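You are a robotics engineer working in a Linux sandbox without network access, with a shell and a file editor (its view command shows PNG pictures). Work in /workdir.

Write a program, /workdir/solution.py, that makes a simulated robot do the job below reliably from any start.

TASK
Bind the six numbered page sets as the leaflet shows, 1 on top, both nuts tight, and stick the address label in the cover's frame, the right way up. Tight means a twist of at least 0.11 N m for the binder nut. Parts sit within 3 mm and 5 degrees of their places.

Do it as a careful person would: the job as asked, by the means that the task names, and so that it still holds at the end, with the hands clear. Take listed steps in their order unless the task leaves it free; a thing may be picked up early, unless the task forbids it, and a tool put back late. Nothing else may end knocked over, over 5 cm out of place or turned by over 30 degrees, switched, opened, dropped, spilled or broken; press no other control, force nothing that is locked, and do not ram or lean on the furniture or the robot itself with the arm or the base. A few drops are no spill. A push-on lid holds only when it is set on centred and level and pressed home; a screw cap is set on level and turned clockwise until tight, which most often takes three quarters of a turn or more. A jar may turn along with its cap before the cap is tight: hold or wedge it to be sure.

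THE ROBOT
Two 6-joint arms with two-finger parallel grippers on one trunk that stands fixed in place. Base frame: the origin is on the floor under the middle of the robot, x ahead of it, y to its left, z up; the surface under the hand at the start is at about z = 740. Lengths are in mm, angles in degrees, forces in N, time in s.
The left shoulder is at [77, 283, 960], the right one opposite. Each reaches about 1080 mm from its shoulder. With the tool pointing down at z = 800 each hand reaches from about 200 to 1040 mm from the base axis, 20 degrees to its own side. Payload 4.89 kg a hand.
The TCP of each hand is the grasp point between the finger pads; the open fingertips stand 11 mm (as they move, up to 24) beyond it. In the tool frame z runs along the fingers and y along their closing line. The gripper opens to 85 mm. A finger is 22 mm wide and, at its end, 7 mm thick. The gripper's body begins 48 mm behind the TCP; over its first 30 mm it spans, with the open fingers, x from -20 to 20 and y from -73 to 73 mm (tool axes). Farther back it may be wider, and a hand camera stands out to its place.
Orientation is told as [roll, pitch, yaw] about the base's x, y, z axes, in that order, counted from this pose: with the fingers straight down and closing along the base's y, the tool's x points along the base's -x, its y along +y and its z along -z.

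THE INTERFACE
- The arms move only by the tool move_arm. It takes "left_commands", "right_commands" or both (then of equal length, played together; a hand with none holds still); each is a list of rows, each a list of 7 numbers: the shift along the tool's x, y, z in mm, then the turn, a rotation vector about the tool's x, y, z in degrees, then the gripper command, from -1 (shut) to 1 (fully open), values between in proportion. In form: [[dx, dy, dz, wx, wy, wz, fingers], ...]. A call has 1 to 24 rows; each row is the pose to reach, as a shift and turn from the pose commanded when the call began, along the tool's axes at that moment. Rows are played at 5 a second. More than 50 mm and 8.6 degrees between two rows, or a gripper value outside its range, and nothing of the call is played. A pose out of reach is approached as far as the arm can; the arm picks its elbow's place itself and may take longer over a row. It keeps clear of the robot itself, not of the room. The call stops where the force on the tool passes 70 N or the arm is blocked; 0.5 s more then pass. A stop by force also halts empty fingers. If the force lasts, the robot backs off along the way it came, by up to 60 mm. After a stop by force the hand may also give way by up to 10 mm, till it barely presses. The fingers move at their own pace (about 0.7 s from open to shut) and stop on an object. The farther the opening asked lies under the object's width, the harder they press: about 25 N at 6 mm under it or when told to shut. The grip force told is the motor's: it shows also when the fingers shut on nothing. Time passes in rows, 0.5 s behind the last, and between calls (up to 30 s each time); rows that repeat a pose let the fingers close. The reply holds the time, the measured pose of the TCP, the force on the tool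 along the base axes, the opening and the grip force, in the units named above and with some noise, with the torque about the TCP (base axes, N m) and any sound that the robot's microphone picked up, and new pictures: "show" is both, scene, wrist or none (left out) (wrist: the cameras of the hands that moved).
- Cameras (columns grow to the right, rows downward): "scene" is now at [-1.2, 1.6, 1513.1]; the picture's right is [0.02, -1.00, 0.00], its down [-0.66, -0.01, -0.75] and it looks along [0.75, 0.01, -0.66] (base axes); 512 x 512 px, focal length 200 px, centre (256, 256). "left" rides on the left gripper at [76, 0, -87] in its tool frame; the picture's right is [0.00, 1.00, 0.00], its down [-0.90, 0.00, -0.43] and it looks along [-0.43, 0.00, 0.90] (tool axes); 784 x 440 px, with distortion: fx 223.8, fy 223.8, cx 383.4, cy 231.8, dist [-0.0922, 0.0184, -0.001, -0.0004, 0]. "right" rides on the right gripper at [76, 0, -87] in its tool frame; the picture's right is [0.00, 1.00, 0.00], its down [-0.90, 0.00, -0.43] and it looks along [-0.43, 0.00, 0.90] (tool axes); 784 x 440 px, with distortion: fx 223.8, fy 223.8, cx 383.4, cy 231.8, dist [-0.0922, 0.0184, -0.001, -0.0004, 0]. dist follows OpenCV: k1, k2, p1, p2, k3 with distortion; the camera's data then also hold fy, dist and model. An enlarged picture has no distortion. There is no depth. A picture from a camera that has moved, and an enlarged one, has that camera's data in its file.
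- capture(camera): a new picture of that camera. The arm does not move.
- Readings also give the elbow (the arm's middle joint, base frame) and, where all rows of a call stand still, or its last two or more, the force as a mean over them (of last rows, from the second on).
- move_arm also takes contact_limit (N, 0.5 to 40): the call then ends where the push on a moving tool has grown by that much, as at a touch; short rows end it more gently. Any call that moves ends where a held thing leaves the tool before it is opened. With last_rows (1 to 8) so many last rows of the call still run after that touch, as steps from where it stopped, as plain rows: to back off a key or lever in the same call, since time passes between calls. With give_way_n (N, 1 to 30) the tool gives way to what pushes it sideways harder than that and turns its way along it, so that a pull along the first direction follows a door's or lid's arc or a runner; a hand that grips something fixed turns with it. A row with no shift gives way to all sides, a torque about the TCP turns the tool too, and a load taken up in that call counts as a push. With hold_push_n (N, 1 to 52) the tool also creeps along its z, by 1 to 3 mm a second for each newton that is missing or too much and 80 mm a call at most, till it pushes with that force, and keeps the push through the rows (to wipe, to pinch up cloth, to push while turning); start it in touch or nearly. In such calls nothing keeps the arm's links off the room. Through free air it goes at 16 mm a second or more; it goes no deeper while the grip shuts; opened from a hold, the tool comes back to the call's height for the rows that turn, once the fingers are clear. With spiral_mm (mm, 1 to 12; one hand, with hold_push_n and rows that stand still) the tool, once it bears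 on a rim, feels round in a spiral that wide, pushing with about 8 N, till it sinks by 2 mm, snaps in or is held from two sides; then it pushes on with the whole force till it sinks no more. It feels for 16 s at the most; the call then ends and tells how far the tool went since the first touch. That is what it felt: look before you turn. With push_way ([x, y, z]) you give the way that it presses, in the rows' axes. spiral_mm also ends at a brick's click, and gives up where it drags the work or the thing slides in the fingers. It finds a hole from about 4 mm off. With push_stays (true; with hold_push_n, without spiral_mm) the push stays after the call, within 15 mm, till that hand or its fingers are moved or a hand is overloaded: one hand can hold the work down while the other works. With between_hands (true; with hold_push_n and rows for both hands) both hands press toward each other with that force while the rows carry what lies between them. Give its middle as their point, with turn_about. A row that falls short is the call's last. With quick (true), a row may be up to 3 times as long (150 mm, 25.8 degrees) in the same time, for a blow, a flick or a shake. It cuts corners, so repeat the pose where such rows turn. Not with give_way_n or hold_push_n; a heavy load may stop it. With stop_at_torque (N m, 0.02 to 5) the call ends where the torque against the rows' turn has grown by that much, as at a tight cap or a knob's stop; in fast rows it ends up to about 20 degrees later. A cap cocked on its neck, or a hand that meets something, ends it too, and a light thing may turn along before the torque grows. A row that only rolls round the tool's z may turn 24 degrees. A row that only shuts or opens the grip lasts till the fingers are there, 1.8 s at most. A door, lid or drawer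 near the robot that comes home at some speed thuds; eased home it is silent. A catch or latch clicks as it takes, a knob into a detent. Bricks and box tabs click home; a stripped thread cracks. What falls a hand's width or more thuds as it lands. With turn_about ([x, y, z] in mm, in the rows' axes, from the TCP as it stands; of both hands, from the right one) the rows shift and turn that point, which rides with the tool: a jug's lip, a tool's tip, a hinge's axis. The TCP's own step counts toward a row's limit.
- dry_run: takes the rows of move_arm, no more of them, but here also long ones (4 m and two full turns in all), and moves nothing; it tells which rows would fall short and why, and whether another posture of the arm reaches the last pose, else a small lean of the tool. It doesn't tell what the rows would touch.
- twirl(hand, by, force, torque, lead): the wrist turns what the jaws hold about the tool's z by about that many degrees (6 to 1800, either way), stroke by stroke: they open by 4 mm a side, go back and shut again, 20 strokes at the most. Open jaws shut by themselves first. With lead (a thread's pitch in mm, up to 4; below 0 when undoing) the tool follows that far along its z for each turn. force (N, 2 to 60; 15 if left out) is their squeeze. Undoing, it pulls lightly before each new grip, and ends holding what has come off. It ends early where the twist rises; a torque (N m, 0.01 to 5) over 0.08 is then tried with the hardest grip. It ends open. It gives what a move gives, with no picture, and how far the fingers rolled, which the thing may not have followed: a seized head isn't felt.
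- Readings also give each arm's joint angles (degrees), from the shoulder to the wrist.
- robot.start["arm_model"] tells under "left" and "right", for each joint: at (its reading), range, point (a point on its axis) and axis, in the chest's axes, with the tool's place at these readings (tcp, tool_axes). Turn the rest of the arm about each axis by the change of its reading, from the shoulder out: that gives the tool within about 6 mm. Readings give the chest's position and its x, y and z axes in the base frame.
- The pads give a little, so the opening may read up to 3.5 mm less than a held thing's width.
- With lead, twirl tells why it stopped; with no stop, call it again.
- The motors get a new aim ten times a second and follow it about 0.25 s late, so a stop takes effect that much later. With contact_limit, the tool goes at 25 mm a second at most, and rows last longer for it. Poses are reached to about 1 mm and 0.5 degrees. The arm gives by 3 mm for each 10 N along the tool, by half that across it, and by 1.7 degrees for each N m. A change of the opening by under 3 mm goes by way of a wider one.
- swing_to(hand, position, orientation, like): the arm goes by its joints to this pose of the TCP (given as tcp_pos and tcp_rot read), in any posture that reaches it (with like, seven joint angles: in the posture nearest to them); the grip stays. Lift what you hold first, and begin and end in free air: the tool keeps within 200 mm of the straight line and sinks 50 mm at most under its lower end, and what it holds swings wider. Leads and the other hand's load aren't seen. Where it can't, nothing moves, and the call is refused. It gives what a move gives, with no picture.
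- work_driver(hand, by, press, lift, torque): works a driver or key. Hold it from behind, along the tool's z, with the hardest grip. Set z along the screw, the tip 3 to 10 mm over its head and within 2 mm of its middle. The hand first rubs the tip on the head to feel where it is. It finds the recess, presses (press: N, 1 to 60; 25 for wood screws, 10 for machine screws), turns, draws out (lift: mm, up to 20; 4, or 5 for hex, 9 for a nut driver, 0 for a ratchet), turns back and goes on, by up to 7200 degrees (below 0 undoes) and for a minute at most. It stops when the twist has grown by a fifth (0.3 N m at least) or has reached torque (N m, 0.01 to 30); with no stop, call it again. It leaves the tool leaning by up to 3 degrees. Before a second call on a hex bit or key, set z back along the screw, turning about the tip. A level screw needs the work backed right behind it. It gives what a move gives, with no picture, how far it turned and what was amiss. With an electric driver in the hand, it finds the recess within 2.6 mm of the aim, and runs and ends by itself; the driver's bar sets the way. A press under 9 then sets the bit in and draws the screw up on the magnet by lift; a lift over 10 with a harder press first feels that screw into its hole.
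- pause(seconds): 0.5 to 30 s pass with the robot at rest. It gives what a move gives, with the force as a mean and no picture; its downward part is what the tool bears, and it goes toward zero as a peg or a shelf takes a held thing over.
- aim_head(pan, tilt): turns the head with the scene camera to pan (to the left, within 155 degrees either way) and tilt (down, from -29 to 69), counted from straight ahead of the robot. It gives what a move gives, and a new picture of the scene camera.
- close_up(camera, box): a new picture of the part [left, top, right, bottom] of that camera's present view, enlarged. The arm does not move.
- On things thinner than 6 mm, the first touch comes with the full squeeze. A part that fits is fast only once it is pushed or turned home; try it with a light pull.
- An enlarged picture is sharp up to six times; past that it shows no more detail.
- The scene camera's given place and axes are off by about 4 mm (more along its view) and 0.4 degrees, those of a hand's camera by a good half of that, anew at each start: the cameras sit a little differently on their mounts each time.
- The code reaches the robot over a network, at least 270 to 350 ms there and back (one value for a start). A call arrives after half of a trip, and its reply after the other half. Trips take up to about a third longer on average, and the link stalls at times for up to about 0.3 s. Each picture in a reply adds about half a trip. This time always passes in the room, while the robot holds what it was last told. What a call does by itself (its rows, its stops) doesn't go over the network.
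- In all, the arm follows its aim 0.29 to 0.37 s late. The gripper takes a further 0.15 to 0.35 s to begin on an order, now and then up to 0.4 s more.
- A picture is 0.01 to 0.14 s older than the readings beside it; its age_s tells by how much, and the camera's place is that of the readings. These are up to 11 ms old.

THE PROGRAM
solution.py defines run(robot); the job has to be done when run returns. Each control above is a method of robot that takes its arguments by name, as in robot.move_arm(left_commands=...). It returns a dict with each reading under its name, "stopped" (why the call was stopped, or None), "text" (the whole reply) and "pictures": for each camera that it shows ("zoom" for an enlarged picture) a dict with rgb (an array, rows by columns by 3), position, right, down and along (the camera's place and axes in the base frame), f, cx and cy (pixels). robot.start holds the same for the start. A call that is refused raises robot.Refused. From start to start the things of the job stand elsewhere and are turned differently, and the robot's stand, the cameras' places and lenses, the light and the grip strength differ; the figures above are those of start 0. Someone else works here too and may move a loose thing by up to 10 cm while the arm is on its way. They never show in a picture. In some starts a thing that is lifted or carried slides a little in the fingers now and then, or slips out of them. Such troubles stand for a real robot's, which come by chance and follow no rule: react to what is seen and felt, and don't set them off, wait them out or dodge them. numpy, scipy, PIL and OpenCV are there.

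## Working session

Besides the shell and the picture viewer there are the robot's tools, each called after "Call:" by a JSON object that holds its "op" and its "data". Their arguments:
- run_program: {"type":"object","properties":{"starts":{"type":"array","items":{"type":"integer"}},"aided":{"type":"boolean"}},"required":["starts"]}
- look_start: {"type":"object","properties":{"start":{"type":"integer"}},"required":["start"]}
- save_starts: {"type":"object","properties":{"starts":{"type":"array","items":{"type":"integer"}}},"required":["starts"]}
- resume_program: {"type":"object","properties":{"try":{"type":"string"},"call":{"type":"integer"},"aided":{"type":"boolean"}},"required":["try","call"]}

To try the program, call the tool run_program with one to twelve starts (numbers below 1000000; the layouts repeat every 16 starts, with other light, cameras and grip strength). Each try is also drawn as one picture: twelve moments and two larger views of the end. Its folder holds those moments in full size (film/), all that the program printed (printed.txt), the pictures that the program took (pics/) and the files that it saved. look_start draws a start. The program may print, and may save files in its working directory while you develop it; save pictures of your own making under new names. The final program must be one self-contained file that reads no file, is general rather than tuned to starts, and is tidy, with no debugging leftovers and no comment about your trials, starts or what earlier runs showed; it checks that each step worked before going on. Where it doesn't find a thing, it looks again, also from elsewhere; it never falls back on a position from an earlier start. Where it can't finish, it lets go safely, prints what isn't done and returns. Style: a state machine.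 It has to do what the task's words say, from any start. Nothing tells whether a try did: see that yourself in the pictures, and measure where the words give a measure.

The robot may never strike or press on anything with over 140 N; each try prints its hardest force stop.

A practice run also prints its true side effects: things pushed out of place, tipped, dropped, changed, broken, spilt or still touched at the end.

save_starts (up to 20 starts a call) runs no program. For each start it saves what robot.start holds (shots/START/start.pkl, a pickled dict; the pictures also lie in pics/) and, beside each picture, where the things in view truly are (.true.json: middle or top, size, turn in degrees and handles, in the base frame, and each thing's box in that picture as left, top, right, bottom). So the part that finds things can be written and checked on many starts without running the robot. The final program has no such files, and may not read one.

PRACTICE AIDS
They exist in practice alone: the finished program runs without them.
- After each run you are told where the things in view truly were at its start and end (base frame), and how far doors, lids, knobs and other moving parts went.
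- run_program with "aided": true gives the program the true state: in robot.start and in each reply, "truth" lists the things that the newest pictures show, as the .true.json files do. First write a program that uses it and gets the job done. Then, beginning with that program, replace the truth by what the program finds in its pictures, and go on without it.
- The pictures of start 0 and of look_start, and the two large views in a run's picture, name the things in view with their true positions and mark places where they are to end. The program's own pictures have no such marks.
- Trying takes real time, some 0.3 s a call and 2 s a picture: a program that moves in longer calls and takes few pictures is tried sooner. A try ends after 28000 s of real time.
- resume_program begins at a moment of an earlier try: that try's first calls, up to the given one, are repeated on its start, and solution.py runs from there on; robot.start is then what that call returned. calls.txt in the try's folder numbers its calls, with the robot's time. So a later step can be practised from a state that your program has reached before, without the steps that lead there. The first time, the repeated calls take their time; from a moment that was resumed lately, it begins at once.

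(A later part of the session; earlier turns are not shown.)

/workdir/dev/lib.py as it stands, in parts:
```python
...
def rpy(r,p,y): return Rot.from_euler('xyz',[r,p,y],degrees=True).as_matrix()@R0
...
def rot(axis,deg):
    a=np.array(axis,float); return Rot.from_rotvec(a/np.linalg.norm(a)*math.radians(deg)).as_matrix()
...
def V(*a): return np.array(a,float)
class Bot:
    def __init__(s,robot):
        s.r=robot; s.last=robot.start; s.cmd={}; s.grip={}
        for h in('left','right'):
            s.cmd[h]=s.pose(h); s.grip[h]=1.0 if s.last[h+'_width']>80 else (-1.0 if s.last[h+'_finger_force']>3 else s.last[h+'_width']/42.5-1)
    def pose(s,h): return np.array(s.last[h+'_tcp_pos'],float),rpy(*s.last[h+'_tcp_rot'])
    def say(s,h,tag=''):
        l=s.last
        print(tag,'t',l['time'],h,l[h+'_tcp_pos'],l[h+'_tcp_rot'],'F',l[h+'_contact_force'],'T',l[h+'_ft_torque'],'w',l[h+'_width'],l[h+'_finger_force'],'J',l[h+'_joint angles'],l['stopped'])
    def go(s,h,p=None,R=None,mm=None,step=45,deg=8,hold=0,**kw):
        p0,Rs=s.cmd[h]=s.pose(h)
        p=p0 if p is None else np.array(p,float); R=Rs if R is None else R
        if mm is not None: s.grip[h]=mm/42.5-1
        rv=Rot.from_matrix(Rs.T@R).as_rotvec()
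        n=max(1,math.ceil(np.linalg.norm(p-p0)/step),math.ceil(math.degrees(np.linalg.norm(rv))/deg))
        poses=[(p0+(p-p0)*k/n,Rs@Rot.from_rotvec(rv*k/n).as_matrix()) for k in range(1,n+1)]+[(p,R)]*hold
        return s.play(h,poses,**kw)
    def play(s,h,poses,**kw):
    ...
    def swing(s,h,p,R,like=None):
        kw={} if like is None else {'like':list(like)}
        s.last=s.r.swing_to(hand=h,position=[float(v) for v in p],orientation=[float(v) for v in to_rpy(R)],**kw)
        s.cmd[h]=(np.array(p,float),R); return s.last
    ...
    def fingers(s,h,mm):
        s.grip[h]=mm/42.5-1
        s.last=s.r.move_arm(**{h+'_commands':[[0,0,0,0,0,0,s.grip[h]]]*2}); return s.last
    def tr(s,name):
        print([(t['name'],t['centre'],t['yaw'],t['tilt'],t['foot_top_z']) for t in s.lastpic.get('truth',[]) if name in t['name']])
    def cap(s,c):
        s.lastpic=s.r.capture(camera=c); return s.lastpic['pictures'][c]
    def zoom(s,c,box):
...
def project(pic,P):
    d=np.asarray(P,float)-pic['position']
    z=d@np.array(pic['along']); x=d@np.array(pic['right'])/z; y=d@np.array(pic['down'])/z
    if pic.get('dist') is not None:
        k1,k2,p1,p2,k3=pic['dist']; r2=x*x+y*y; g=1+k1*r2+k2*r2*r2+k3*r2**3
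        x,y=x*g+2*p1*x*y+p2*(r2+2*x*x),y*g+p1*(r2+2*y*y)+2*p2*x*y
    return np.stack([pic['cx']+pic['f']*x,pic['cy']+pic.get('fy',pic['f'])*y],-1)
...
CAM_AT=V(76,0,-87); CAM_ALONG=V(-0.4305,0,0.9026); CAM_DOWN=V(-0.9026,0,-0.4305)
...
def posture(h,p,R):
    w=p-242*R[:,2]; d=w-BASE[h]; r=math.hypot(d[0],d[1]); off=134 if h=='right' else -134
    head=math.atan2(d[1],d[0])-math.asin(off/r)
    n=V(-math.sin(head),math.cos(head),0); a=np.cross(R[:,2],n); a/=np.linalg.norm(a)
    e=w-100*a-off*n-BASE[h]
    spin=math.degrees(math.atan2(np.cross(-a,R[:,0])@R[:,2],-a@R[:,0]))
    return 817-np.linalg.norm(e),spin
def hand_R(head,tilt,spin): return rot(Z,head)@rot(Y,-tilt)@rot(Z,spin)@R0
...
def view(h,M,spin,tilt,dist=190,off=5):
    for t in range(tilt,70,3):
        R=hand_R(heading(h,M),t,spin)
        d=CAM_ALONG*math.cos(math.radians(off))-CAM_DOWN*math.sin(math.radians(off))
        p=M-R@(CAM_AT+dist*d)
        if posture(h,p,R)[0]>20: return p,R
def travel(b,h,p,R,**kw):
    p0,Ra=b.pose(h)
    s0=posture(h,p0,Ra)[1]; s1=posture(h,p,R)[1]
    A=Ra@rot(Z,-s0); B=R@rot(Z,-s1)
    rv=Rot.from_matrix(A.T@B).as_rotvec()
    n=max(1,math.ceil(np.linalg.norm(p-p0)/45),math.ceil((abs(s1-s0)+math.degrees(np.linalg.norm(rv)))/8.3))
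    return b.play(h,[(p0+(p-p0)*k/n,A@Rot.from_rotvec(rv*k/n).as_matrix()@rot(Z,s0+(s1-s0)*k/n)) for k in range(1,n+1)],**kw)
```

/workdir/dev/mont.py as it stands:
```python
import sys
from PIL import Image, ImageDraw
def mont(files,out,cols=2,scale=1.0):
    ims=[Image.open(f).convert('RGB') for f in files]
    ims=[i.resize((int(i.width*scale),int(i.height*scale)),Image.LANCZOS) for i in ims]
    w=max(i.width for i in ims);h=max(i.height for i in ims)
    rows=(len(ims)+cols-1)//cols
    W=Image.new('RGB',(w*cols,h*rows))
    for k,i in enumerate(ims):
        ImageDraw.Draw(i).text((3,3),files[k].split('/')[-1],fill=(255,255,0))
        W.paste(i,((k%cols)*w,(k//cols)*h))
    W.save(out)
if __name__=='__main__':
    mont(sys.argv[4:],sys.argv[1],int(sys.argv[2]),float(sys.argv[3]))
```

View /workdir/pics/m.png

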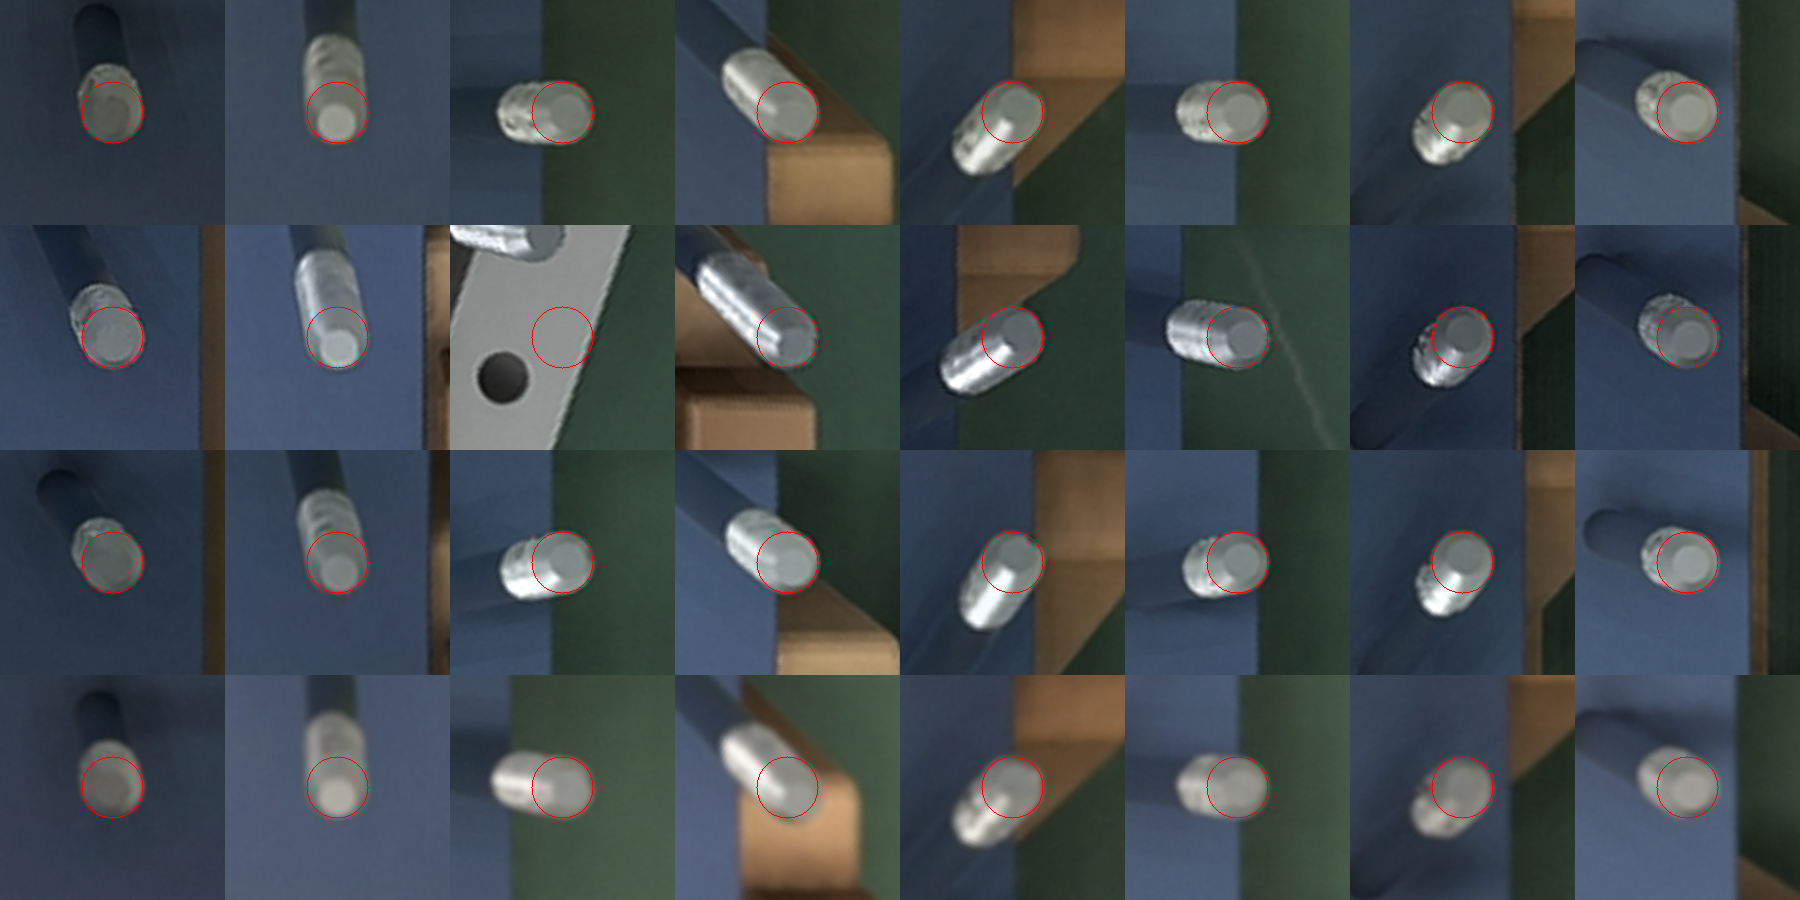

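```bash
cd /workdir/dev && cat > lib2.py <<'EOF'
from scipy.optimize import least_squares
import pickle
LOG=open('log.txt','w')
def log(*a):
    print(*a,file=LOG,flush=True)
np.set_printoptions(precision=2,suppress=True,linewidth=170)
def unit(v): return v/np.linalg.norm(v)
def ortho(pic,origin,u,v,half,res):
    nu,nv=int(round(half[0]/res)),int(round(half[1]/res))
    a,b=np.meshgrid(np.arange(-nu,nu+1)*res,np.arange(-nv,nv+1)*res)
    P=origin+a[...,None]*u+b[...,None]*v
    uv=project(pic,P).astype(np.float32)-0.5
    return cv2.remap(pic['rgb'].astype(np.float32),uv[...,0],uv[...,1],cv2.INTER_CUBIC,borderMode=cv2.BORDER_REPLICATE)
def peak(S):
    j,i=np.unravel_index(np.argmax(S),S.shape)
    di=dj=0
    if 0<i<S.shape[1]-1: di=0.5*(S[j,i-1]-S[j,i+1])/(S[j,i-1]-2*S[j,i]+S[j,i+1]-1e-9)
    if 0<j<S.shape[0]-1: dj=0.5*(S[j-1,i]-S[j+1,i])/(S[j-1,i]-2*S[j,i]+S[j+1,i]-1e-9)
    return np.array([i+di,j+dj])-(np.array(S.shape[::-1])-1)/2,S[j,i]
def edge_kernel(d,w=1,s=0.35):
    K=-d*np.exp(-d*d/(2*s*s))*w; K[K>0]/=K[K>0].sum(); K[K<0]/=-K[K<0].sum(); return K.astype(np.float32)
def tip(pic,guess,reach=12,res=0.15,L=8,r=2.5):
    im=ortho(pic,guess,X,Y,(reach+8,reach+8),res)
    f=np.log(im.min(2).clip(0)+15)
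    c=pic['position']; foot=(c-guess)[:2]*L/(c[2]-guess[2]+L)
    n=int(8/res); a,b=np.meshgrid(np.arange(-n,n+1)*res,np.arange(-n,n+1)*res)
    t=np.clip((a*foot[0]+b*foot[1])/(foot@foot+1e-9),0,1)
    K=edge_kernel(np.hypot(a-t*foot[0],b-t*foot[1])-r,np.where(t<0.99,1,0.2))
    q,s=peak(cv2.matchTemplate(f,K,cv2.TM_CCORR))
    return guess+V(q[0],q[1],0)*res,s
def hole(pic,guess,u,v,reach=7,res=0.15,r=3.4):
    im=ortho(pic,guess,u,v,(reach+5,reach+5),res)
    l=np.log(cv2.GaussianBlur(im,(0,0),1).clip(0)+15)
    f=np.linalg.norm(l-np.median(l.reshape(-1,3),0),axis=2).clip(0,0.4).astype(np.float32)
    n=int(5/res); a,b=np.meshgrid(np.arange(-n,n+1)*res,np.arange(-n,n+1)*res)
    q,s=peak(cv2.matchTemplate(f,edge_kernel(np.hypot(a,b)-r),cv2.TM_CCORR))
    return guess+(q[0]*u+q[1]*v)*res,s
def fixcam(pic,x):
    C=np.stack([pic['right'],pic['down'],pic['along']],1); D=C@Rot.from_rotvec(np.radians(x[3:6])).as_matrix()
    return dict(pic,position=pic['position']+C@x[:3],right=D[:,0],down=D[:,1],along=D[:,2])
LENS={}
CAL={'left':np.zeros(6),'right':np.zeros(6)}
def shot(b,h,pt,half_mm):
    if h not in LENS: LENS[h]=b.r.start['pictures'].get(h) or b.cap(h)
    p,R=b.pose(h)
    cam=dict(LENS[h],position=p+R@CAM_AT,right=R[:,1],down=R@CAM_DOWN,along=R@CAM_ALONG)
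    half=max(37,min(219,cam['f']*half_mm/((pt-cam['position'])@cam['along'])))
    u,v=project(cam,pt); hx=half*784/440
    u=min(max(u,hx),784-hx); v=min(max(v,half),440-half)
    b.lastpic=b.r.close_up(camera=h,box=[int(round(q)) for q in(u-hx,v-half,u+hx,v+half)])
    return fixcam(b.lastpic['pictures']['zoom'],CAL[h])
def calibrate(b,h,M):
    obs=[]
    for spin,tilt in((90,15),(-20,5),(-90,15),(-150,30)):
        if spin==-20: continue
        p,R=view(h,M,spin,tilt,dist=190 if spin!=-150 else 240)
        travel(b,h,p,R)
        pic=shot(b,h,M,55)
        for sg in(-1,1):
            q,s=tip(pic,M+40*sg*Y); obs.append((pic,sg,q)); log('tip',q,s)
    def res(x):
        out=[]
        for pic,sg,p in obs:
            C=np.stack([pic['right'],pic['down'],pic['along']],1)
            d=C@Rot.from_rotvec(np.radians(x[3:6])).apply(C.T@(p-pic['position']))
            o=pic['position']+C@x[:3]
            q=o+d*(M[2]-o[2])/d[2]
            t=M[:2]+x[6:8]+sg*40*V(-math.sin(x[8]/57.3),math.cos(x[8]/57.3))
            out+=list((q[:2]-t)/0.15)
        return np.r_[out,x[:3]/2,x[3:6]/0.25]
    r=least_squares(res,np.zeros(9)); log('cal',r.x,'res',r.fun[:-6]*0.15)
    CAL[h]=r.x[:6]
    return M+V(r.x[6],r.x[7],0),r.x[8]
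def st(b,h,tag=''):
    l=b.last
    log(tag,'t',l['time'],h[0],l[h+'_tcp_pos'],l[h+'_tcp_rot'],'F',l[h+'_contact_force'],'T',l[h+'_ft_torque'],'w',l[h+'_width'],l[h+'_finger_force'],l['stopped'] or '',l.get('sound',''),l.get('heard',''))
def path(b,h,ways,step=45,deg=8.2,**kw):
    p0,Ra=b.pose(h); poses=[]
    for p,R in ways:
        rv=Rot.from_matrix(Ra.T@R).as_rotvec()
        n=max(1,math.ceil(np.linalg.norm(p-p0)/step),math.ceil(math.degrees(np.linalg.norm(rv))/deg))
        poses+=[(p0+(p-p0)*k/n,Ra@Rot.from_rotvec(rv*k/n).as_matrix()) for k in range(1,n+1)]
        p0,Ra=p,R
    return b.play(h,poses,**kw)
def settle(b,h,p,R,tol=0.5,n=5,tag='settle',zw=1):
    for k in range(n):
        q,Q=b.pose(h)
        e=(p-q)*V(1,1,zw); a=np.degrees(Rot.from_matrix(R@Q.T).as_rotvec())
        log(tag,e,a)
        if np.linalg.norm(e)<tol and np.linalg.norm(a)<0.25: return
        b.go(h,p,R)
def trr(b,name):
    log([(t['name'],t['centre'],t['yaw'],t['tilt'],t['foot_top_z']) for t in b.lastpic.get('truth',[]) if name in t['name']])
def sheet(b,name,xs,ys,zb,k,M,yaw):
    L='left'
    top=zb+148
    for lean in range(0,40,10):
        Rg=rot(X,-lean)@rpy(0,0,90)
        if posture(L,V(xs,ys,top+5+45),Rg)[0]>8: break
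    G=V(xs,ys,top+5); bottom=V(xs,ys,zb)
    b.grip[L]=16/42.5-1
    path(b,L,[(V(xs-60,ys,top+110),rot(Y,-20)@Rg),(G+V(0,0,40),Rg)]); st(b,L,'hover')
    b.go(L,G,Rg,step=15); st(b,L,'down')
    b.fingers(L,0); st(b,L,'shut')
    G,Rg=b.pose(L)
    def at(bot,th): Q=rot(Y,-th); return bot+Q@(G-bottom),Q@Rg
    path(b,L,[at(bottom+V(0,0,45),0),at(bottom+V(8,0,80),10),at(bottom+V(5,0,125),25),at(bottom+V(0,0,185),45),
              at(V(min(xs,M[0]-150),ys-80,960),65),at(V(M[0]-170,M[1]+60,950),78),at(V(M[0]-120,M[1],870),80),at(V(M[0]+12,M[1],846),80)])
    st(b,L,'over')
    p,R=b.pose(L); Q=R@Rg.T
    n=Q@X; u=Q@-Z; v=Q@Y
    Hm=p+Q@(bottom+V(0,0,12)-G); Hm=Hm-n*((Hm-p)@n)+1.2*n
    pic=shot(b,'right',Hm,55); trr(b,name)
    H=[]
    for sg in(-1,1):
        q,s=hole(pic,Hm+40*sg*v,u,v); log('hole',q,q-Hm-40*sg*v,s); H.append(q-1.2*n)
    log('spacing',np.linalg.norm(H[1]-H[0]))
    v=unit(H[1]-H[0]); F=np.stack([np.cross(v,n),v,n],1); Hm=(H[0]+H[1])/2
    Ft=rot(Z,yaw)@rot(Y,10)
    Q=Ft@F.T; Rt=Q@R; off=Q@(p-Hm)
    tgt=lambda z: V(M[0],M[1],z)+off
    b.go(L,tgt(840),Rt)
    settle(b,L,tgt(840),Rt)
    st(b,L,'above')
    for z in(836,833,830,802+2.4*k+7):
        b.go(L,tgt(z),Rt,step=3); st(b,L,'z%d '%z+str(b.pose(L)[0]-tgt(z)))
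    b.fingers(L,10); st(b,L,'open')
    p,R=b.pose(L)
    b.go(L,p+Q@F[:,0]*-50,R,step=10); st(b,L,'back')
    shot(b,'right',M-V(50,0,20),110); trr(b,name)
    path(b,L,[(V(M[0]-300,M[1]+40,930),rot(Y,10)@R),(V(M[0]-260,M[1]+200,1020),rot(Y,40)@R)]); st(b,L,'away')
EOF
cat > e5.py <<'EOF'
def run(robot):
    b=Bot(robot)
    c=[t for t in robot.start['truth'] if 'yellow' in t['name']][0]['centre']
    M=V(c[0]+123+62,c[1]-290,834.3)
    b.go('left',[600,380,1100],rpy(0,0,90))
    M,yaw=calibrate(b,'right',M)
    log('M',M,yaw,'CAL',CAL)
    for k,(name,slot) in enumerate((('purple',3),('blue',1),('green',4),('yellow',0),('orange',5),('red',2),('cover',6))):
        log('==',name)
        sheet(b,name,c[0]+34*slot,c[1],748+4*slot,k,M,yaw)
EOF
cat lib.py lib2.py e5.py > ../solution.py
```

```text
(no output)
```

Call:
{"op": "run_program", "data": {"starts": [3], "aided": true}}

```text
start 3: the program ran to its end; ended at 236 s after 135 calls; force stops 0; side effects: none; picture: runs/007_start3/film.png
truly, at the start (base frame, mm): red page set middle [755.0, 290.0, 839.0], turned -90.0 degrees; orange page set middle [857.0, 290.0, 851.0], turned -90.0 degrees; yellow page set middle [687.0, 290.0, 831.0], turned -90.0 degrees; green page set middle [823.0, 290.0, 847.0], turned -90.0 degrees; blue page set middle [721.0, 290.0, 835.0], turned -90.0 degrees; purple page set middle [789.0, 290.0, 843.0], turned -90.0 degrees; front cover middle [891.0, 290.0, 846.0], turned -90.0 degrees; address label middle [869.0, -389.0, 815.0], turned -84.0 degrees; clamp bar middle [921.0, -261.0, 744.0], turned -22.0 degrees; binder nut middle [721.0, -178.0, 746.0], turned 172.0 degrees; binder nut middle [788.0, -243.0, 746.0], turned 129.0 degrees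; post binder middle [810.0, 0.0, 818.0], turned -90.0 degrees
truly, at the end (base frame, mm): red page set middle [802.0, 1.0, 816.0], turned -90.0 degrees; orange page set middle [801.0, -1.0, 814.0], turned -90.0 degrees; yellow page set middle [802.0, 1.0, 811.0], turned -90.0 degrees; green page set middle [802.0, 1.0, 809.0], turned -90.0 degrees; blue page set middle [802.0, -1.0, 807.0], turned -90.0 degrees; purple page set middle [802.0, -1.0, 804.0], turned -90.0 degrees; front cover middle [811.0, -1.0, 818.0], turned -90.0 degrees; address label middle [869.0, -389.0, 815.0], turned -84.0 degrees; clamp bar middle [921.0, -261.0, 744.0], turned -22.0 degrees; binder nut middle [721.0, -178.0, 746.0], turned 172.0 degrees; binder nut middle [788.0, -243.0, 746.0], turned 129.0 degrees; post binder middle [811.0, 0.0, 818.0], turned -90.0 degrees; leaflet middle [1085.0, 50.0, 873.0], turned -90.0 degrees; label feeder middle [918.0, -384.0, 777.0], turned -84.0 degrees
```

```bash
cd /workdir; d=$(ls -d runs/* | tail -1); ls $d; head -60 $d/log.txt
```

```text
calls.txt
film
film.png
log.txt
pics
printed.txt
solution.py
tip [869.68 -39.48 834.3 ] 0.57294905
tip [869.83  41.33 834.3 ] 0.4431494
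tip [874.21 -41.39 834.3 ] 0.59347147
tip [874.46  40.11 834.3 ] 0.6779027
tip [872.56 -42.73 834.3 ] 0.5836776
tip [872.65  38.34 834.3 ] 0.58266175
cal [-0.62 -1.92  2.16 -0.03 -0.29  0.01 -0.03  0.26 -0.21] res [-0.03  0.1   0.02 -0.04 -0.08 -0.04 -0.    0.02  0.1  -0.11 -0.02  0.07]
M [871.97   0.26 834.3 ] -0.21078684873580966 CAL {'left': array([0., 0., 0., 0., 0., 0.]), 'right': array([-0.62, -1.92,  2.16, -0.03, -0.29,  0.01])}
== purple
hover t 20.3 l [789.6, 290.7, 952.6] [0.1, 0.1, 90.1] F [0.8, 0.4, -1.1] T [-0.03, 0.0, -0.02] w 16.2 0.0   
down t 21.8 l [788.7, 290.3, 913.9] [0.0, 0.1, 90.1] F [0.2, -0.1, -0.4] T [0.0, -0.03, -0.04] w 16.2 0.1   
shut t 23.7 l [788.5, 290.3, 914.1] [0.1, 0.1, 90.1] F [-0.3, -0.4, 0.0] T [0.04, 0.06, 0.01] w 2.6 16.3   
over t 28.9 l [732.7, -3.0, 871.6] [-79.8, -0.2, 89.9] F [-0.3, 0.4, -0.6] T [0.03, 0.05, -0.01] w 2.6 16.4   
[('purple page set', [803.0, -3.0, 859.0], -90.0, 11, [842.0, 876.0])]
hole [871.91 -42.12 847.8 ] [-0.89  1.09  0.16] 0.21113914
hole [872.1   37.04 848.21] [-0.73  0.26  0.13] 0.2537601
spacing 79.1611838385347
settle [-1.47 -1.6   0.03] [ 0.21  0.3  -0.08]
settle [ 0.43 -0.4  -0.97] [ 0.2  -0.1  -0.07]
settle [ 1.13 -0.4   0.23] [-0.2   0.    0.33]
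settle [ 0.03 -0.4   1.43] [ 0.2  -0.1  -0.17]
settle [-0.87 -0.4  -0.77] [-0.29  0.3  -0.17]
above t 36.2 l [731.8, -0.5, 864.3] [-79.7, 0.4, 89.5] F [0.8, -0.7, 0.0] T [-0.03, 0.04, -0.02] w 2.6 16.6   
z836 [0.27 0.3  0.27] t 37.5 l [733.1, 0.4, 860.8] [-80.1, -0.2, 90.0] F [0.4, -0.7, -0.2] T [0.0, 0.07, -0.02] w 2.6 16.7   
z833 [-0.63 -0.2  -0.33] t 38.9 l [732.2, -0.1, 857.2] [-79.5, 0.3, 90.0] F [-0.4, -0.2, -0.1] T [0.03, 0.07, 0.0] w 2.6 16.4   
z830 [ 0.17 -0.3   0.67] t 40.0 l [733.0, -0.2, 855.2] [-80.2, -0.2, 89.6] F [0.4, -0.1, -1.4] T [-0.02, 0.05, -0.04] w 2.6 15.9   
z809 [ 0.17 -0.6  -0.83] t 42.7 l [733.0, -0.5, 832.7] [-79.7, 0.3, 89.6] F [0.3, -0.9, -0.2] T [0.02, 0.03, -0.03] w 2.6 16.7   
open t 44.5 l [732.9, -0.4, 832.6] [-79.6, 0.3, 89.6] F [-0.2, 0.2, -0.6] T [0.0, -0.01, -0.01] w 10.2 0.2   
back t 46.4 l [683.9, 1.2, 842.7] [-79.6, 0.3, 89.6] F [0.3, 0.4, 0.6] T [0.02, 0.0, 0.0] w 10.2 0.1   
[('purple page set', [801.0, -1.0, 804.0], -90.0, 0, [803.0, 805.0])]
away t 49.8 l [609.1, 199.8, 1018.9] [-39.9, 0.6, 90.1] F [-0.4, -0.3, 0.8] T [-0.01, -0.05, 0.01] w 10.2 0.1   
== blue
hover t 51.9 l [720.8, 288.8, 944.0] [0.1, 0.1, 90.0] F [0.5, 0.2, 0.7] T [0.02, 0.02, 0.02] w 16.0 0.1   
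down t 53.5 l [721.7, 290.6, 906.4] [0.0, 0.1, 90.0] F [-0.7, -0.9, -0.2] T [-0.02, -0.03, 0.03] w 16.0 0.1   
shut t 55.2 l [721.6, 290.5, 906.5] [0.2, -0.4, 90.0] F [-0.8, 0.9, 0.1] T [-0.03, 0.12, -0.02] w 2.2 16.4   
over t 60.5 l [734.3, 2.7, 874.7] [-79.8, 0.0, 90.1] F [0.2, 0.5, -0.6] T [0.0, 0.06, 0.0] w 2.2 16.1   
[('blue page set', [805.0, 1.0, 862.0], -90.0, 11, [846.0, 878.0])]
hole [873.34 -37.74 851.41] [-1.29  0.81  0.23] 0.26102072
hole [873.99  41.18 851.28] [-1.05 -0.27  0.19] 0.27853328
spacing 78.92175871262722
settle [0.6  0.46 0.24] [-0.    0.2  -0.24]
settle [0.6  0.66 0.14] [-0.    0.3  -0.14]
settle [-0.5  -0.34  0.34] [ 0.   -0.3  -0.14]
settle [ 1.    0.16 -0.16] [0.   0.1  0.26]
settle [0.   0.36 0.44] [0.   0.1  0.26]
above t 67.8 l [733.0, 0.3, 864.8] [-79.8, -0.1, 90.6] F [-0.1, -0.2, -0.8] T [-0.01, 0.02, -0.01] w 2.2 16.4   
z836 [-0.7  -0.26 -0.14] t 69.2 l [732.1, 0.3, 860.4] [-79.8, -0.1, 90.6] F [0.1, 0.1, -0.5] T [0.0, 0.06, 0.03] w 2.2 16.4   
z833 [ 0.2  -0.16 -0.04] t 70.3 l [733.0, 0.4, 857.5] [-79.7, -0.1, 90.1] F [0.4, 0.2, -1.2] T [0.0, 0.05, -0.01] w 2.2 16.8   
z830 [0.2  0.84 1.06] t 71.4 l [733.0, 1.4, 855.6] [-79.7, -0.1, 90.5] F [0.2, 0.2, -1.1] T [-0.01, 0.0, -0.04] w 2.2 16.3   
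z811 [-0.9   0.34 -1.94] t 73.7 l [731.9, 0.9, 834.0] [-79.7, -0.1, 90.6] F [0.4, 0.3, -0.4] T [-0.05, 0.02, -0.03] w 2.2 16.8   
open t 75.7 l [731.9, 1.0, 834.1] [-79.7, -0.1, 90.1] F [0.2, 0.1, 0.2] T [-0.01, -0.02, -0.03] w 10.1 0.4   
back t 77.8 l [683.7, 0.4, 843.7] [-79.7, -0.1, 90.1] F [0.9, 0.0, -0.1] T [0.03, -0.03, 0.0] w 10.1 0.0   
[('blue page set', [802.0, -1.0, 807.0], -90.0, 0, [805.0, 808.0])]
away t 81.0 l [610.9, 198.6, 1019.8] [-39.8, 0.3, 90.1] F [0.8, -0.3, 0.8] T [0.01, 0.04, -0.02] w 10.1 0.0   
== green
hover t 83.4 l [821.3, 292.2, 961.0] [0.1, -0.4, 90.0] F [-0.5, 0.3, 0.1] T [0.04, -0.03, -0.02] w 16.2 0.0   
down t 84.9 l [825.7, 289.2, 913.6] [0.0, 0.1, 90.0] F [0.0, -0.7, 0.4] T [-0.02, 0.02, 0.01] w 16.2 0.0   
shut t 86.6 l [824.2, 289.5, 913.4] [0.6, 0.1, 90.0] F [-3.1, -0.3, 0.4] T [0.01, 0.32, 0.03] w 2.4 16.3   
over t 92.1 l [737.3, 1.4, 871.2] [-79.8, -0.2, 89.9] F [0.2, 0.2, -1.1] T [-0.02, -0.02, -0.01] w 2.4 16.5   
[('green page set', [803.0, 2.0, 860.0], -90.0, 10, [843.0, 876.0])]
```

```bash
cd /workdir; d=runs/007_start3; grep -E "^(==|hole|spac|z8[0-2]|shut)" $d/log.txt | tail -32 | cut -c1-170; python3 dev/mont.py pics/m.png 3 0.7 $(ls $d/pics/*zoom.png | sed -n '4,7p;14,17p'); tail -3 $d/calls.txt
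```

```text
spacing 78.92175871262722
z811 [-0.9   0.34 -1.94] t 73.7 l [731.9, 0.9, 834.0] [-79.7, -0.1, 90.6] F [0.4, 0.3, -0.4] T [-0.05, 0.02, -0.03] w 2.2 16.8   
== green
shut t 86.6 l [824.2, 289.5, 913.4] [0.6, 0.1, 90.0] F [-3.1, -0.3, 0.4] T [0.01, 0.32, 0.03] w 2.4 16.3   
hole [871.78 -37.06 849.53] [-1.19  0.97  0.21] 0.21582925
hole [872.02  41.65 849.78] [-0.96 -0.33  0.16] 0.27025098
spacing 78.70857074901997
z813 [-0.33  0.38 -0.37] t 105.4 l [737.4, -0.1, 837.1] [-79.4, -0.3, 90.1] F [0.5, -0.3, -0.2] T [-0.01, 0.04, -0.04] w 2.4 17.0   
== yellow
shut t 118.0 l [686.1, 290.7, 901.3] [-0.1, 0.1, 90.0] F [-1.4, 0.6, -0.3] T [0.0, 0.07, 0.01] w 2.5 16.8   
hole [872.92 -39.33 843.93] [-0.32  0.88  0.06] 0.2686084
hole [872.8   40.   843.93] [-0.17  0.21  0.03] 0.2799629
spacing 79.33136280606823
z816 [ 0.94  0.34 -0.89] t 137.0 l [734.0, 1.0, 839.8] [-80.0, -0.1, 89.8] F [-0.4, 0.1, -0.7] T [-0.02, 0.03, 0.01] w 2.5 16.9   
== orange
shut t 152.7 l [856.8, 291.0, 920.6] [0.2, 0.0, 90.3] F [-1.2, 0.4, 0.9] T [-0.05, 0.09, -0.08] w 2.0 16.5   
hole [870.21 -39.27 848.31] [-1.28  0.87  0.22] 0.25678605
hole [870.23  39.6  848.42] [-1.19 -0.26  0.2 ] 0.27913254
spacing 78.86886888694417
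z818 [-0.74 -0.7  -0.4 ] t 171.4 l [734.0, 0.6, 842.4] [-79.8, 0.5, 90.0] F [0.1, 0.2, -1.2] T [0.02, 0.07, -0.02] w 2.0 16.0   
== red
shut t 184.3 l [755.3, 289.9, 907.0] [0.2, 0.0, 89.9] F [-1.1, 0.2, 0.2] T [0.04, 0.12, 0.04] w 2.3 16.8   
hole [872.5  -38.73 849.97] [-1.24  0.91  0.21] 0.28880686
hole [872.68  40.1  850.19] [-0.9  -0.25  0.15] 0.29891744
spacing 78.83587085775181
z821 [-0.54  0.87 -0.05] t 202.4 l [735.6, 0.6, 844.9] [-80.0, 0.1, 90.2] F [0.4, -0.1, -0.2] T [0.01, -0.01, -0.03] w 2.3 16.2   
== cover
shut t 215.8 l [890.9, 289.5, 924.0] [0.0, -0.2, 89.8] F [0.0, 0.3, -0.7] T [0.0, 0.1, 0.04] w 1.6 16.2   
hole [873.8  -39.42 849.83] [-0.55  1.4   0.09] 0.3259555
hole [874.03  40.01 849.73] [-0.27  0.84  0.05] 0.3459002
spacing 79.43315353954915
z823 [-0.4   0.26 -0.04] t 228.3 l [734.1, -1.1, 847.6] [-80.1, -0.3, 89.9] F [0.3, -0.1, -1.1] T [0.01, 0.03, 0.08] w 1.6 15.6   
133 232.0 s move_arm
134 232.3 s close_up
135 235.4 s move_arm
```

View /workdir/pics/m.png

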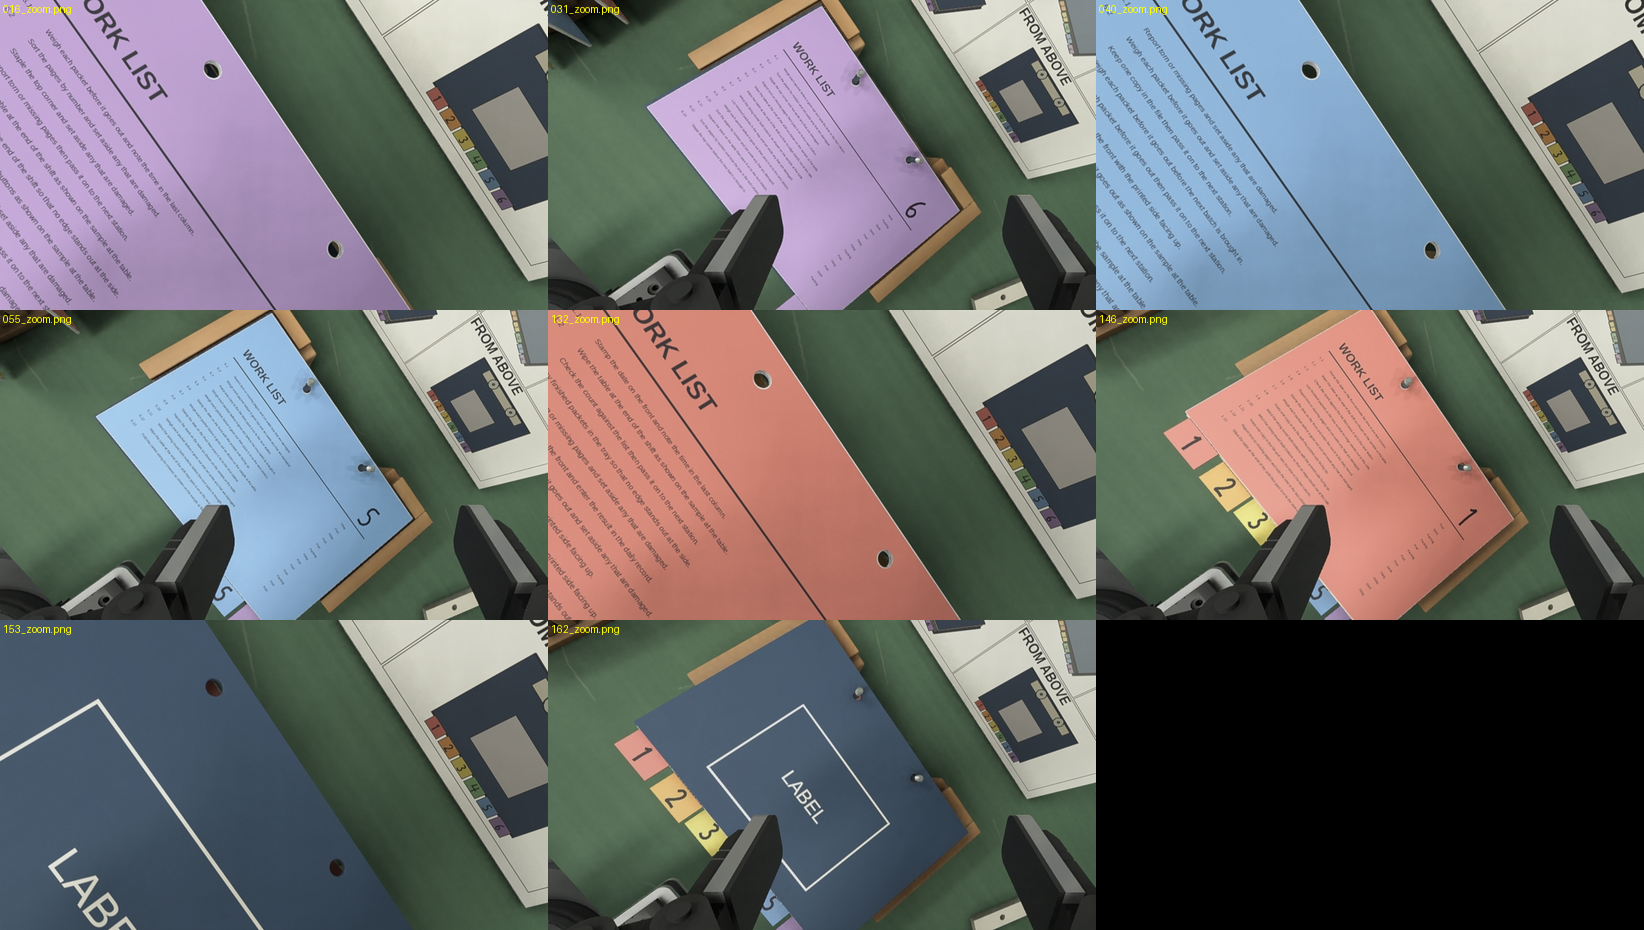

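```bash
cd /workdir/dev && cat > e6.py <<'EOF'
def run(robot):
    b=Bot(robot); h='right'
    CAL['right']=V(-0.62,-1.92,2.16,-0.03,-0.29,0.01)
    M=V(872,0,834.3)
    pic=shot(b,h,M,55)
    P=[tip(pic,M+40*sg*Y)[0] for sg in(-1,1)]; log('posts',P)
    M=(P[0]+P[1])/2; yaw=math.degrees(math.atan2(*(P[1]-P[0])[1::-1])); log(M,yaw)
    b.go('left',[560,380,1100],rpy(0,0,90))
    B=V(921,-261,749); ang=-22
    d=rot(Z,ang)@X
    R=hand_R(ang,15,180)
    b.grip[h]=40/42.5-1
    travel(b,h,B+V(-20,0,170),R)
    b.go(h,B+V(0,0,70),R); st(b,h,'hover')
    pic=shot(b,h,B,70)
    H=[hole(pic,B+40*sg*d,X,Y) for sg in(-1,1)]; log('barholes',H)
    B=(H[0][0]+H[1][0])/2; d=unit(H[1][0]-H[0][0]); ang=math.degrees(math.atan2(d[1],d[0]))
    R=hand_R(ang,15,180)
    b.fingers(h,0); st(b,h,'shut in air')
    b.go(h,V(B[0],B[1],775)-20*R[:,2]+V(0,0,0),R)
    b.go(h,V(B[0],B[1],745)-20*R[:,2],R,contact_limit=3); st(b,h,'touch bar top with shut tips')
    b.go(h,b.pose(h)[0]+V(0,0,25),R)
    b.fingers(h,30)
    G=V(B[0],B[1],745)-20*R[:,2]+V(0,0,2)
    b.go(h,G+V(0,0,10),R); b.go(h,G,R,step=5); st(b,h,'down')
    shot(b,h,B,60)
    b.fingers(h,0); st(b,h,'shut')
    G,R=b.pose(h)
    b.go(h,G+V(0,0,130),R); st(b,h,'lift')
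    p,Q=b.pose(h); T=Q@R.T
    pic=shot(b,h,p+T@(B+20*d-G),60); trr(b,'bar')
    q,s=hole(pic,p+T@(B+40*d-G),T@X,T@Y); log('in hand',q-(p+T@(B+40*d-G)),s)
    loc=Q.T@(q-p); loc[1]=0
    Rt=hand_R(yaw,15,180)
    tgt=lambda z: V(P[1][0],P[1][1],z+9)-Rt@loc
    travel(b,h,V(800,-150,930),Rt)
    b.go(h,tgt(850),Rt); st(b,h,'over')
    pic=shot(b,h,M+20*Y,60); trr(b,'bar')
    b.go(h,tgt(839),Rt); settle(b,h,tgt(839),Rt,tol=0.7,n=3)
    for z in(834,830,825,821):
        b.go(h,tgt(z),Rt,step=3); st(b,h,'z%d '%z+str(b.pose(h)[0]-tgt(z)))
    b.fingers(h,30); st(b,h,'open')
    b.go(h,b.pose(h)[0]+V(0,0,60)-30*Rt[:,2],Rt)
    pic=shot(b,h,M,80); trr(b,'bar')
    # nut
    N=V(788,-243,753)
    R=hand_R(0,0,0)
    b.grip[h]=45/42.5-1
    travel(b,h,V(788,-243,900),R)
    b.go(h,N+V(25,0,60),R)
    pic=shot(b,h,N,30)
    q,s=hole(pic,N,X,Y,r=3.0); log('nut',q,s); N=q
    b.go(h,N+V(0,0,30),R); b.go(h,N+V(0,0,12),R,step=6); st(b,h,'down')
    b.fingers(h,0); st(b,h,'shut')
    G,R=b.pose(h)
    b.go(h,G+V(0,0,130),R); st(b,h,'lift')
    p,Q=b.pose(h); T=Q@R.T
    pic=shot(b,h,p+T@(N-G),25); trr(b,'nut')
    q,s=hole(pic,p+T@(N-G),T@X,T@Y,r=3.0); log('in hand',q-(p+T@(N-G)),s)
    loc=Q.T@(q-p); log(loc); loc[1]=0
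    Rt=hand_R(0,0,0)
    tgt=lambda z: V(P[0][0],P[0][1],z+13)-Rt@loc
    b.go(h,tgt(860),Rt)
    pic=shot(b,h,P[0]+V(0,0,12),30)
    b.go(h,tgt(839),Rt); settle(b,h,tgt(839),Rt,tol=0.7,n=3)
    pic=shot(b,h,P[0],30)
EOF
cat lib.py lib2.py e6.py > ../solution.py
```

```text
(no output)
```

Call:
{"op": "resume_program", "data": {"try": "007_start3", "call": 135, "aided": true}}

```text
start 3: the program ran to its end; ended at 305 s after 45 calls; force stops 0; side effects: pb nut1 is still touched; picture: runs/008_start3/film.png
truly, at the start (base frame, mm): red page set middle [755.0, 290.0, 839.0], turned -90.0 degrees; orange page set middle [857.0, 290.0, 851.0], turned -90.0 degrees; yellow page set middle [687.0, 290.0, 831.0], turned -90.0 degrees; green page set middle [823.0, 290.0, 847.0], turned -90.0 degrees; blue page set middle [721.0, 290.0, 835.0], turned -90.0 degrees; purple page set middle [789.0, 290.0, 843.0], turned -90.0 degrees; front cover middle [891.0, 290.0, 846.0], turned -90.0 degrees; address label middle [869.0, -389.0, 815.0], turned -84.0 degrees; clamp bar middle [921.0, -261.0, 744.0], turned -22.0 degrees; binder nut middle [721.0, -178.0, 746.0], turned 172.0 degrees; binder nut middle [788.0, -243.0, 746.0], turned 129.0 degrees; post binder middle [810.0, 0.0, 818.0], turned -90.0 degrees
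truly, at the end (base frame, mm): red page set middle [802.0, 1.0, 816.0], turned -90.0 degrees; orange page set middle [803.0, -1.0, 814.0], turned -90.0 degrees; yellow page set middle [803.0, 1.0, 811.0], turned -90.0 degrees; green page set middle [803.0, 1.0, 809.0], turned -90.0 degrees; blue page set middle [802.0, -1.0, 807.0], turned -90.0 degrees; purple page set middle [802.0, -1.0, 804.0], turned -90.0 degrees; front cover middle [811.0, -1.0, 818.0], turned -90.0 degrees; address label middle [869.0, -389.0, 815.0], turned -84.0 degrees; clamp bar middle [873.0, 1.0, 824.0], turned 90.0 degrees; binder nut middle [721.0, -178.0, 746.0], turned 172.0 degrees; binder nut middle [873.0, -39.0, 845.0], turned 129.0 degrees; post binder middle [811.0, 0.0, 818.0], turned -90.0 degrees; leaflet middle [1085.0, 50.0, 873.0], turned -90.0 degrees; label feeder middle [918.0, -384.0, 777.0], turned -84.0 degrees
STOP stopped in row 1 (right hand): the force on the tool changed by as much as was asked; the commanded pose now lies on the row's line, as far along as the tool got
```

```bash
cd /workdir; d=$(ls -d runs/* | tail -1); cut -c1-220 $d/log.txt; python3 dev/mont.py pics/m.png 3 0.7 $(ls $d/pics/*zoom.png | tail -10); tail -3 $d/calls.txt
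```

```text
posts [array([872.61, -39.05, 834.3 ]), array([872.63,  41.01, 834.3 ])]
[872.62   0.98 834.3 ] 89.98870528512323
hover t 247.7 r [920.0, -261.3, 818.6] [0.1, 14.9, 157.9] F [-0.1, -0.3, 0.1] T [0.03, 0.01, -0.03] w 39.5 0.0   
barholes [(array([ 884.48, -245.68,  749.  ]), np.float32(0.31878096)), (array([ 958.1 , -275.73,  749.  ]), np.float32(0.34605044))]
shut in air t 250.2 r [920.0, -261.4, 818.8] [0.0, 15.0, 157.9] F [1.0, 0.2, -0.1] T [-0.04, -0.02, -0.01] w 0.2 18.1   
touch bar top with shut tips t 253.3 r [916.5, -259.3, 774.8] [0.0, 15.0, 157.9] F [0.5, -0.2, 1.1] T [0.0, 0.03, 0.01] w 0.2 11.9 stopped in row 1 (right hand): the force on the tool changed by as much as was asked; the
down t 259.0 r [916.3, -257.7, 766.4] [0.0, 15.0, 157.9] F [-0.2, 0.0, -0.2] T [-0.02, -0.02, -0.02] w 29.5 0.0   
shut t 261.2 r [916.2, -257.7, 766.2] [0.0, 15.0, 157.9] F [0.3, 0.2, 0.2] T [0.02, -0.01, 0.0] w 17.7 22.1   
lift t 262.8 r [914.8, -256.3, 895.6] [0.0, 14.9, 157.9] F [1.0, 0.2, 0.5] T [-0.02, 0.03, -0.03] w 17.7 21.8   
[('clamp bar', [921.0, -259.0, 874.0], -22.0, 0, [870.0, 879.0])]
in hand [0.36 0.96 0.  ] 0.31257385
over t 273.9 r [875.7, -3.8, 877.9] [0.1, 15.0, -89.9] F [0.1, -0.9, -1.2] T [0.0, -0.02, 0.0] w 17.7 21.6   
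[('clamp bar', [876.0, 2.0, 856.0], 90.0, 0, [851.0, 861.0])]
settle [1.32 1.29 0.4 ] [0.   0.1  0.01]
settle [ 0.52 -0.11  0.5 ] [0.   0.1  0.01]
settle [ 0.52 -0.01  0.5 ] [0.   0.1  0.01]
z834 [-0.12 -0.49 -0.5 ] t 280.2 r [872.5, -5.3, 859.7] [0.1, 15.0, -90.0] F [-0.7, -0.3, -0.3] T [-0.02, 0.04, -0.05] w 17.7 21.7   
z830 [-0.22  0.01  0.1 ] t 281.5 r [872.4, -4.8, 856.3] [0.1, 15.0, -90.0] F [0.7, 0.1, -0.6] T [0.0, 0.03, -0.02] w 17.7 21.9   
z825 [-0.42 -0.09  0.1 ] t 282.9 r [872.2, -4.9, 851.3] [0.1, 15.0, -90.0] F [-0.1, 1.2, -1.1] T [-0.04, 0.0, -0.01] w 17.7 22.1   
z821 [ 0.68 -0.29 -0.5 ] t 284.2 r [873.3, -5.1, 846.7] [0.1, 15.0, -90.0] F [0.2, -0.3, -1.0] T [-0.01, 0.08, -0.01] w 17.7 21.5   
open t 285.9 r [873.5, -5.0, 846.8] [-0.4, 15.0, -90.1] F [-0.1, 0.3, 0.0] T [0.0, 0.02, 0.01] w 29.8 0.2   
[('clamp bar', [873.0, 1.0, 824.0], 90.0, 0, [819.0, 828.0])]
nut [ 788.06 -242.27  753.  ] 0.23177782
down t 296.6 r [789.9, -241.8, 764.1] [-0.3, 0.0, -0.1] F [-0.4, -0.4, -0.2] T [-0.01, -0.03, 0.01] w 44.9 0.0   
shut t 298.5 r [790.0, -241.8, 764.3] [-0.2, -0.1, -0.1] F [-0.1, 0.3, 0.7] T [0.0, -0.01, 0.03] w 23.6 22.0   
lift t 300.1 r [790.2, -239.9, 893.8] [-0.3, 0.0, -0.1] F [0.3, -0.6, -0.4] T [0.01, 0.0, 0.02] w 23.6 22.0   
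[('binder nut', [721.0, -178.0, 746.0], 172.0, 0, [740.0, 753.0]), ('binder nut', [789.0, -240.0, 876.0], 129.0, 0, [869.0, 882.0])]
in hand [-0.17  1.36 -0.  ] 0.1785857
[ 2.13  0.92 11.29]
settle [ 0.05 -0.05 -0.11] [-0.  -0.1  0.1]
178 303.0 s close_up
179 304.3 s move_arm
180 304.6 s close_up
```

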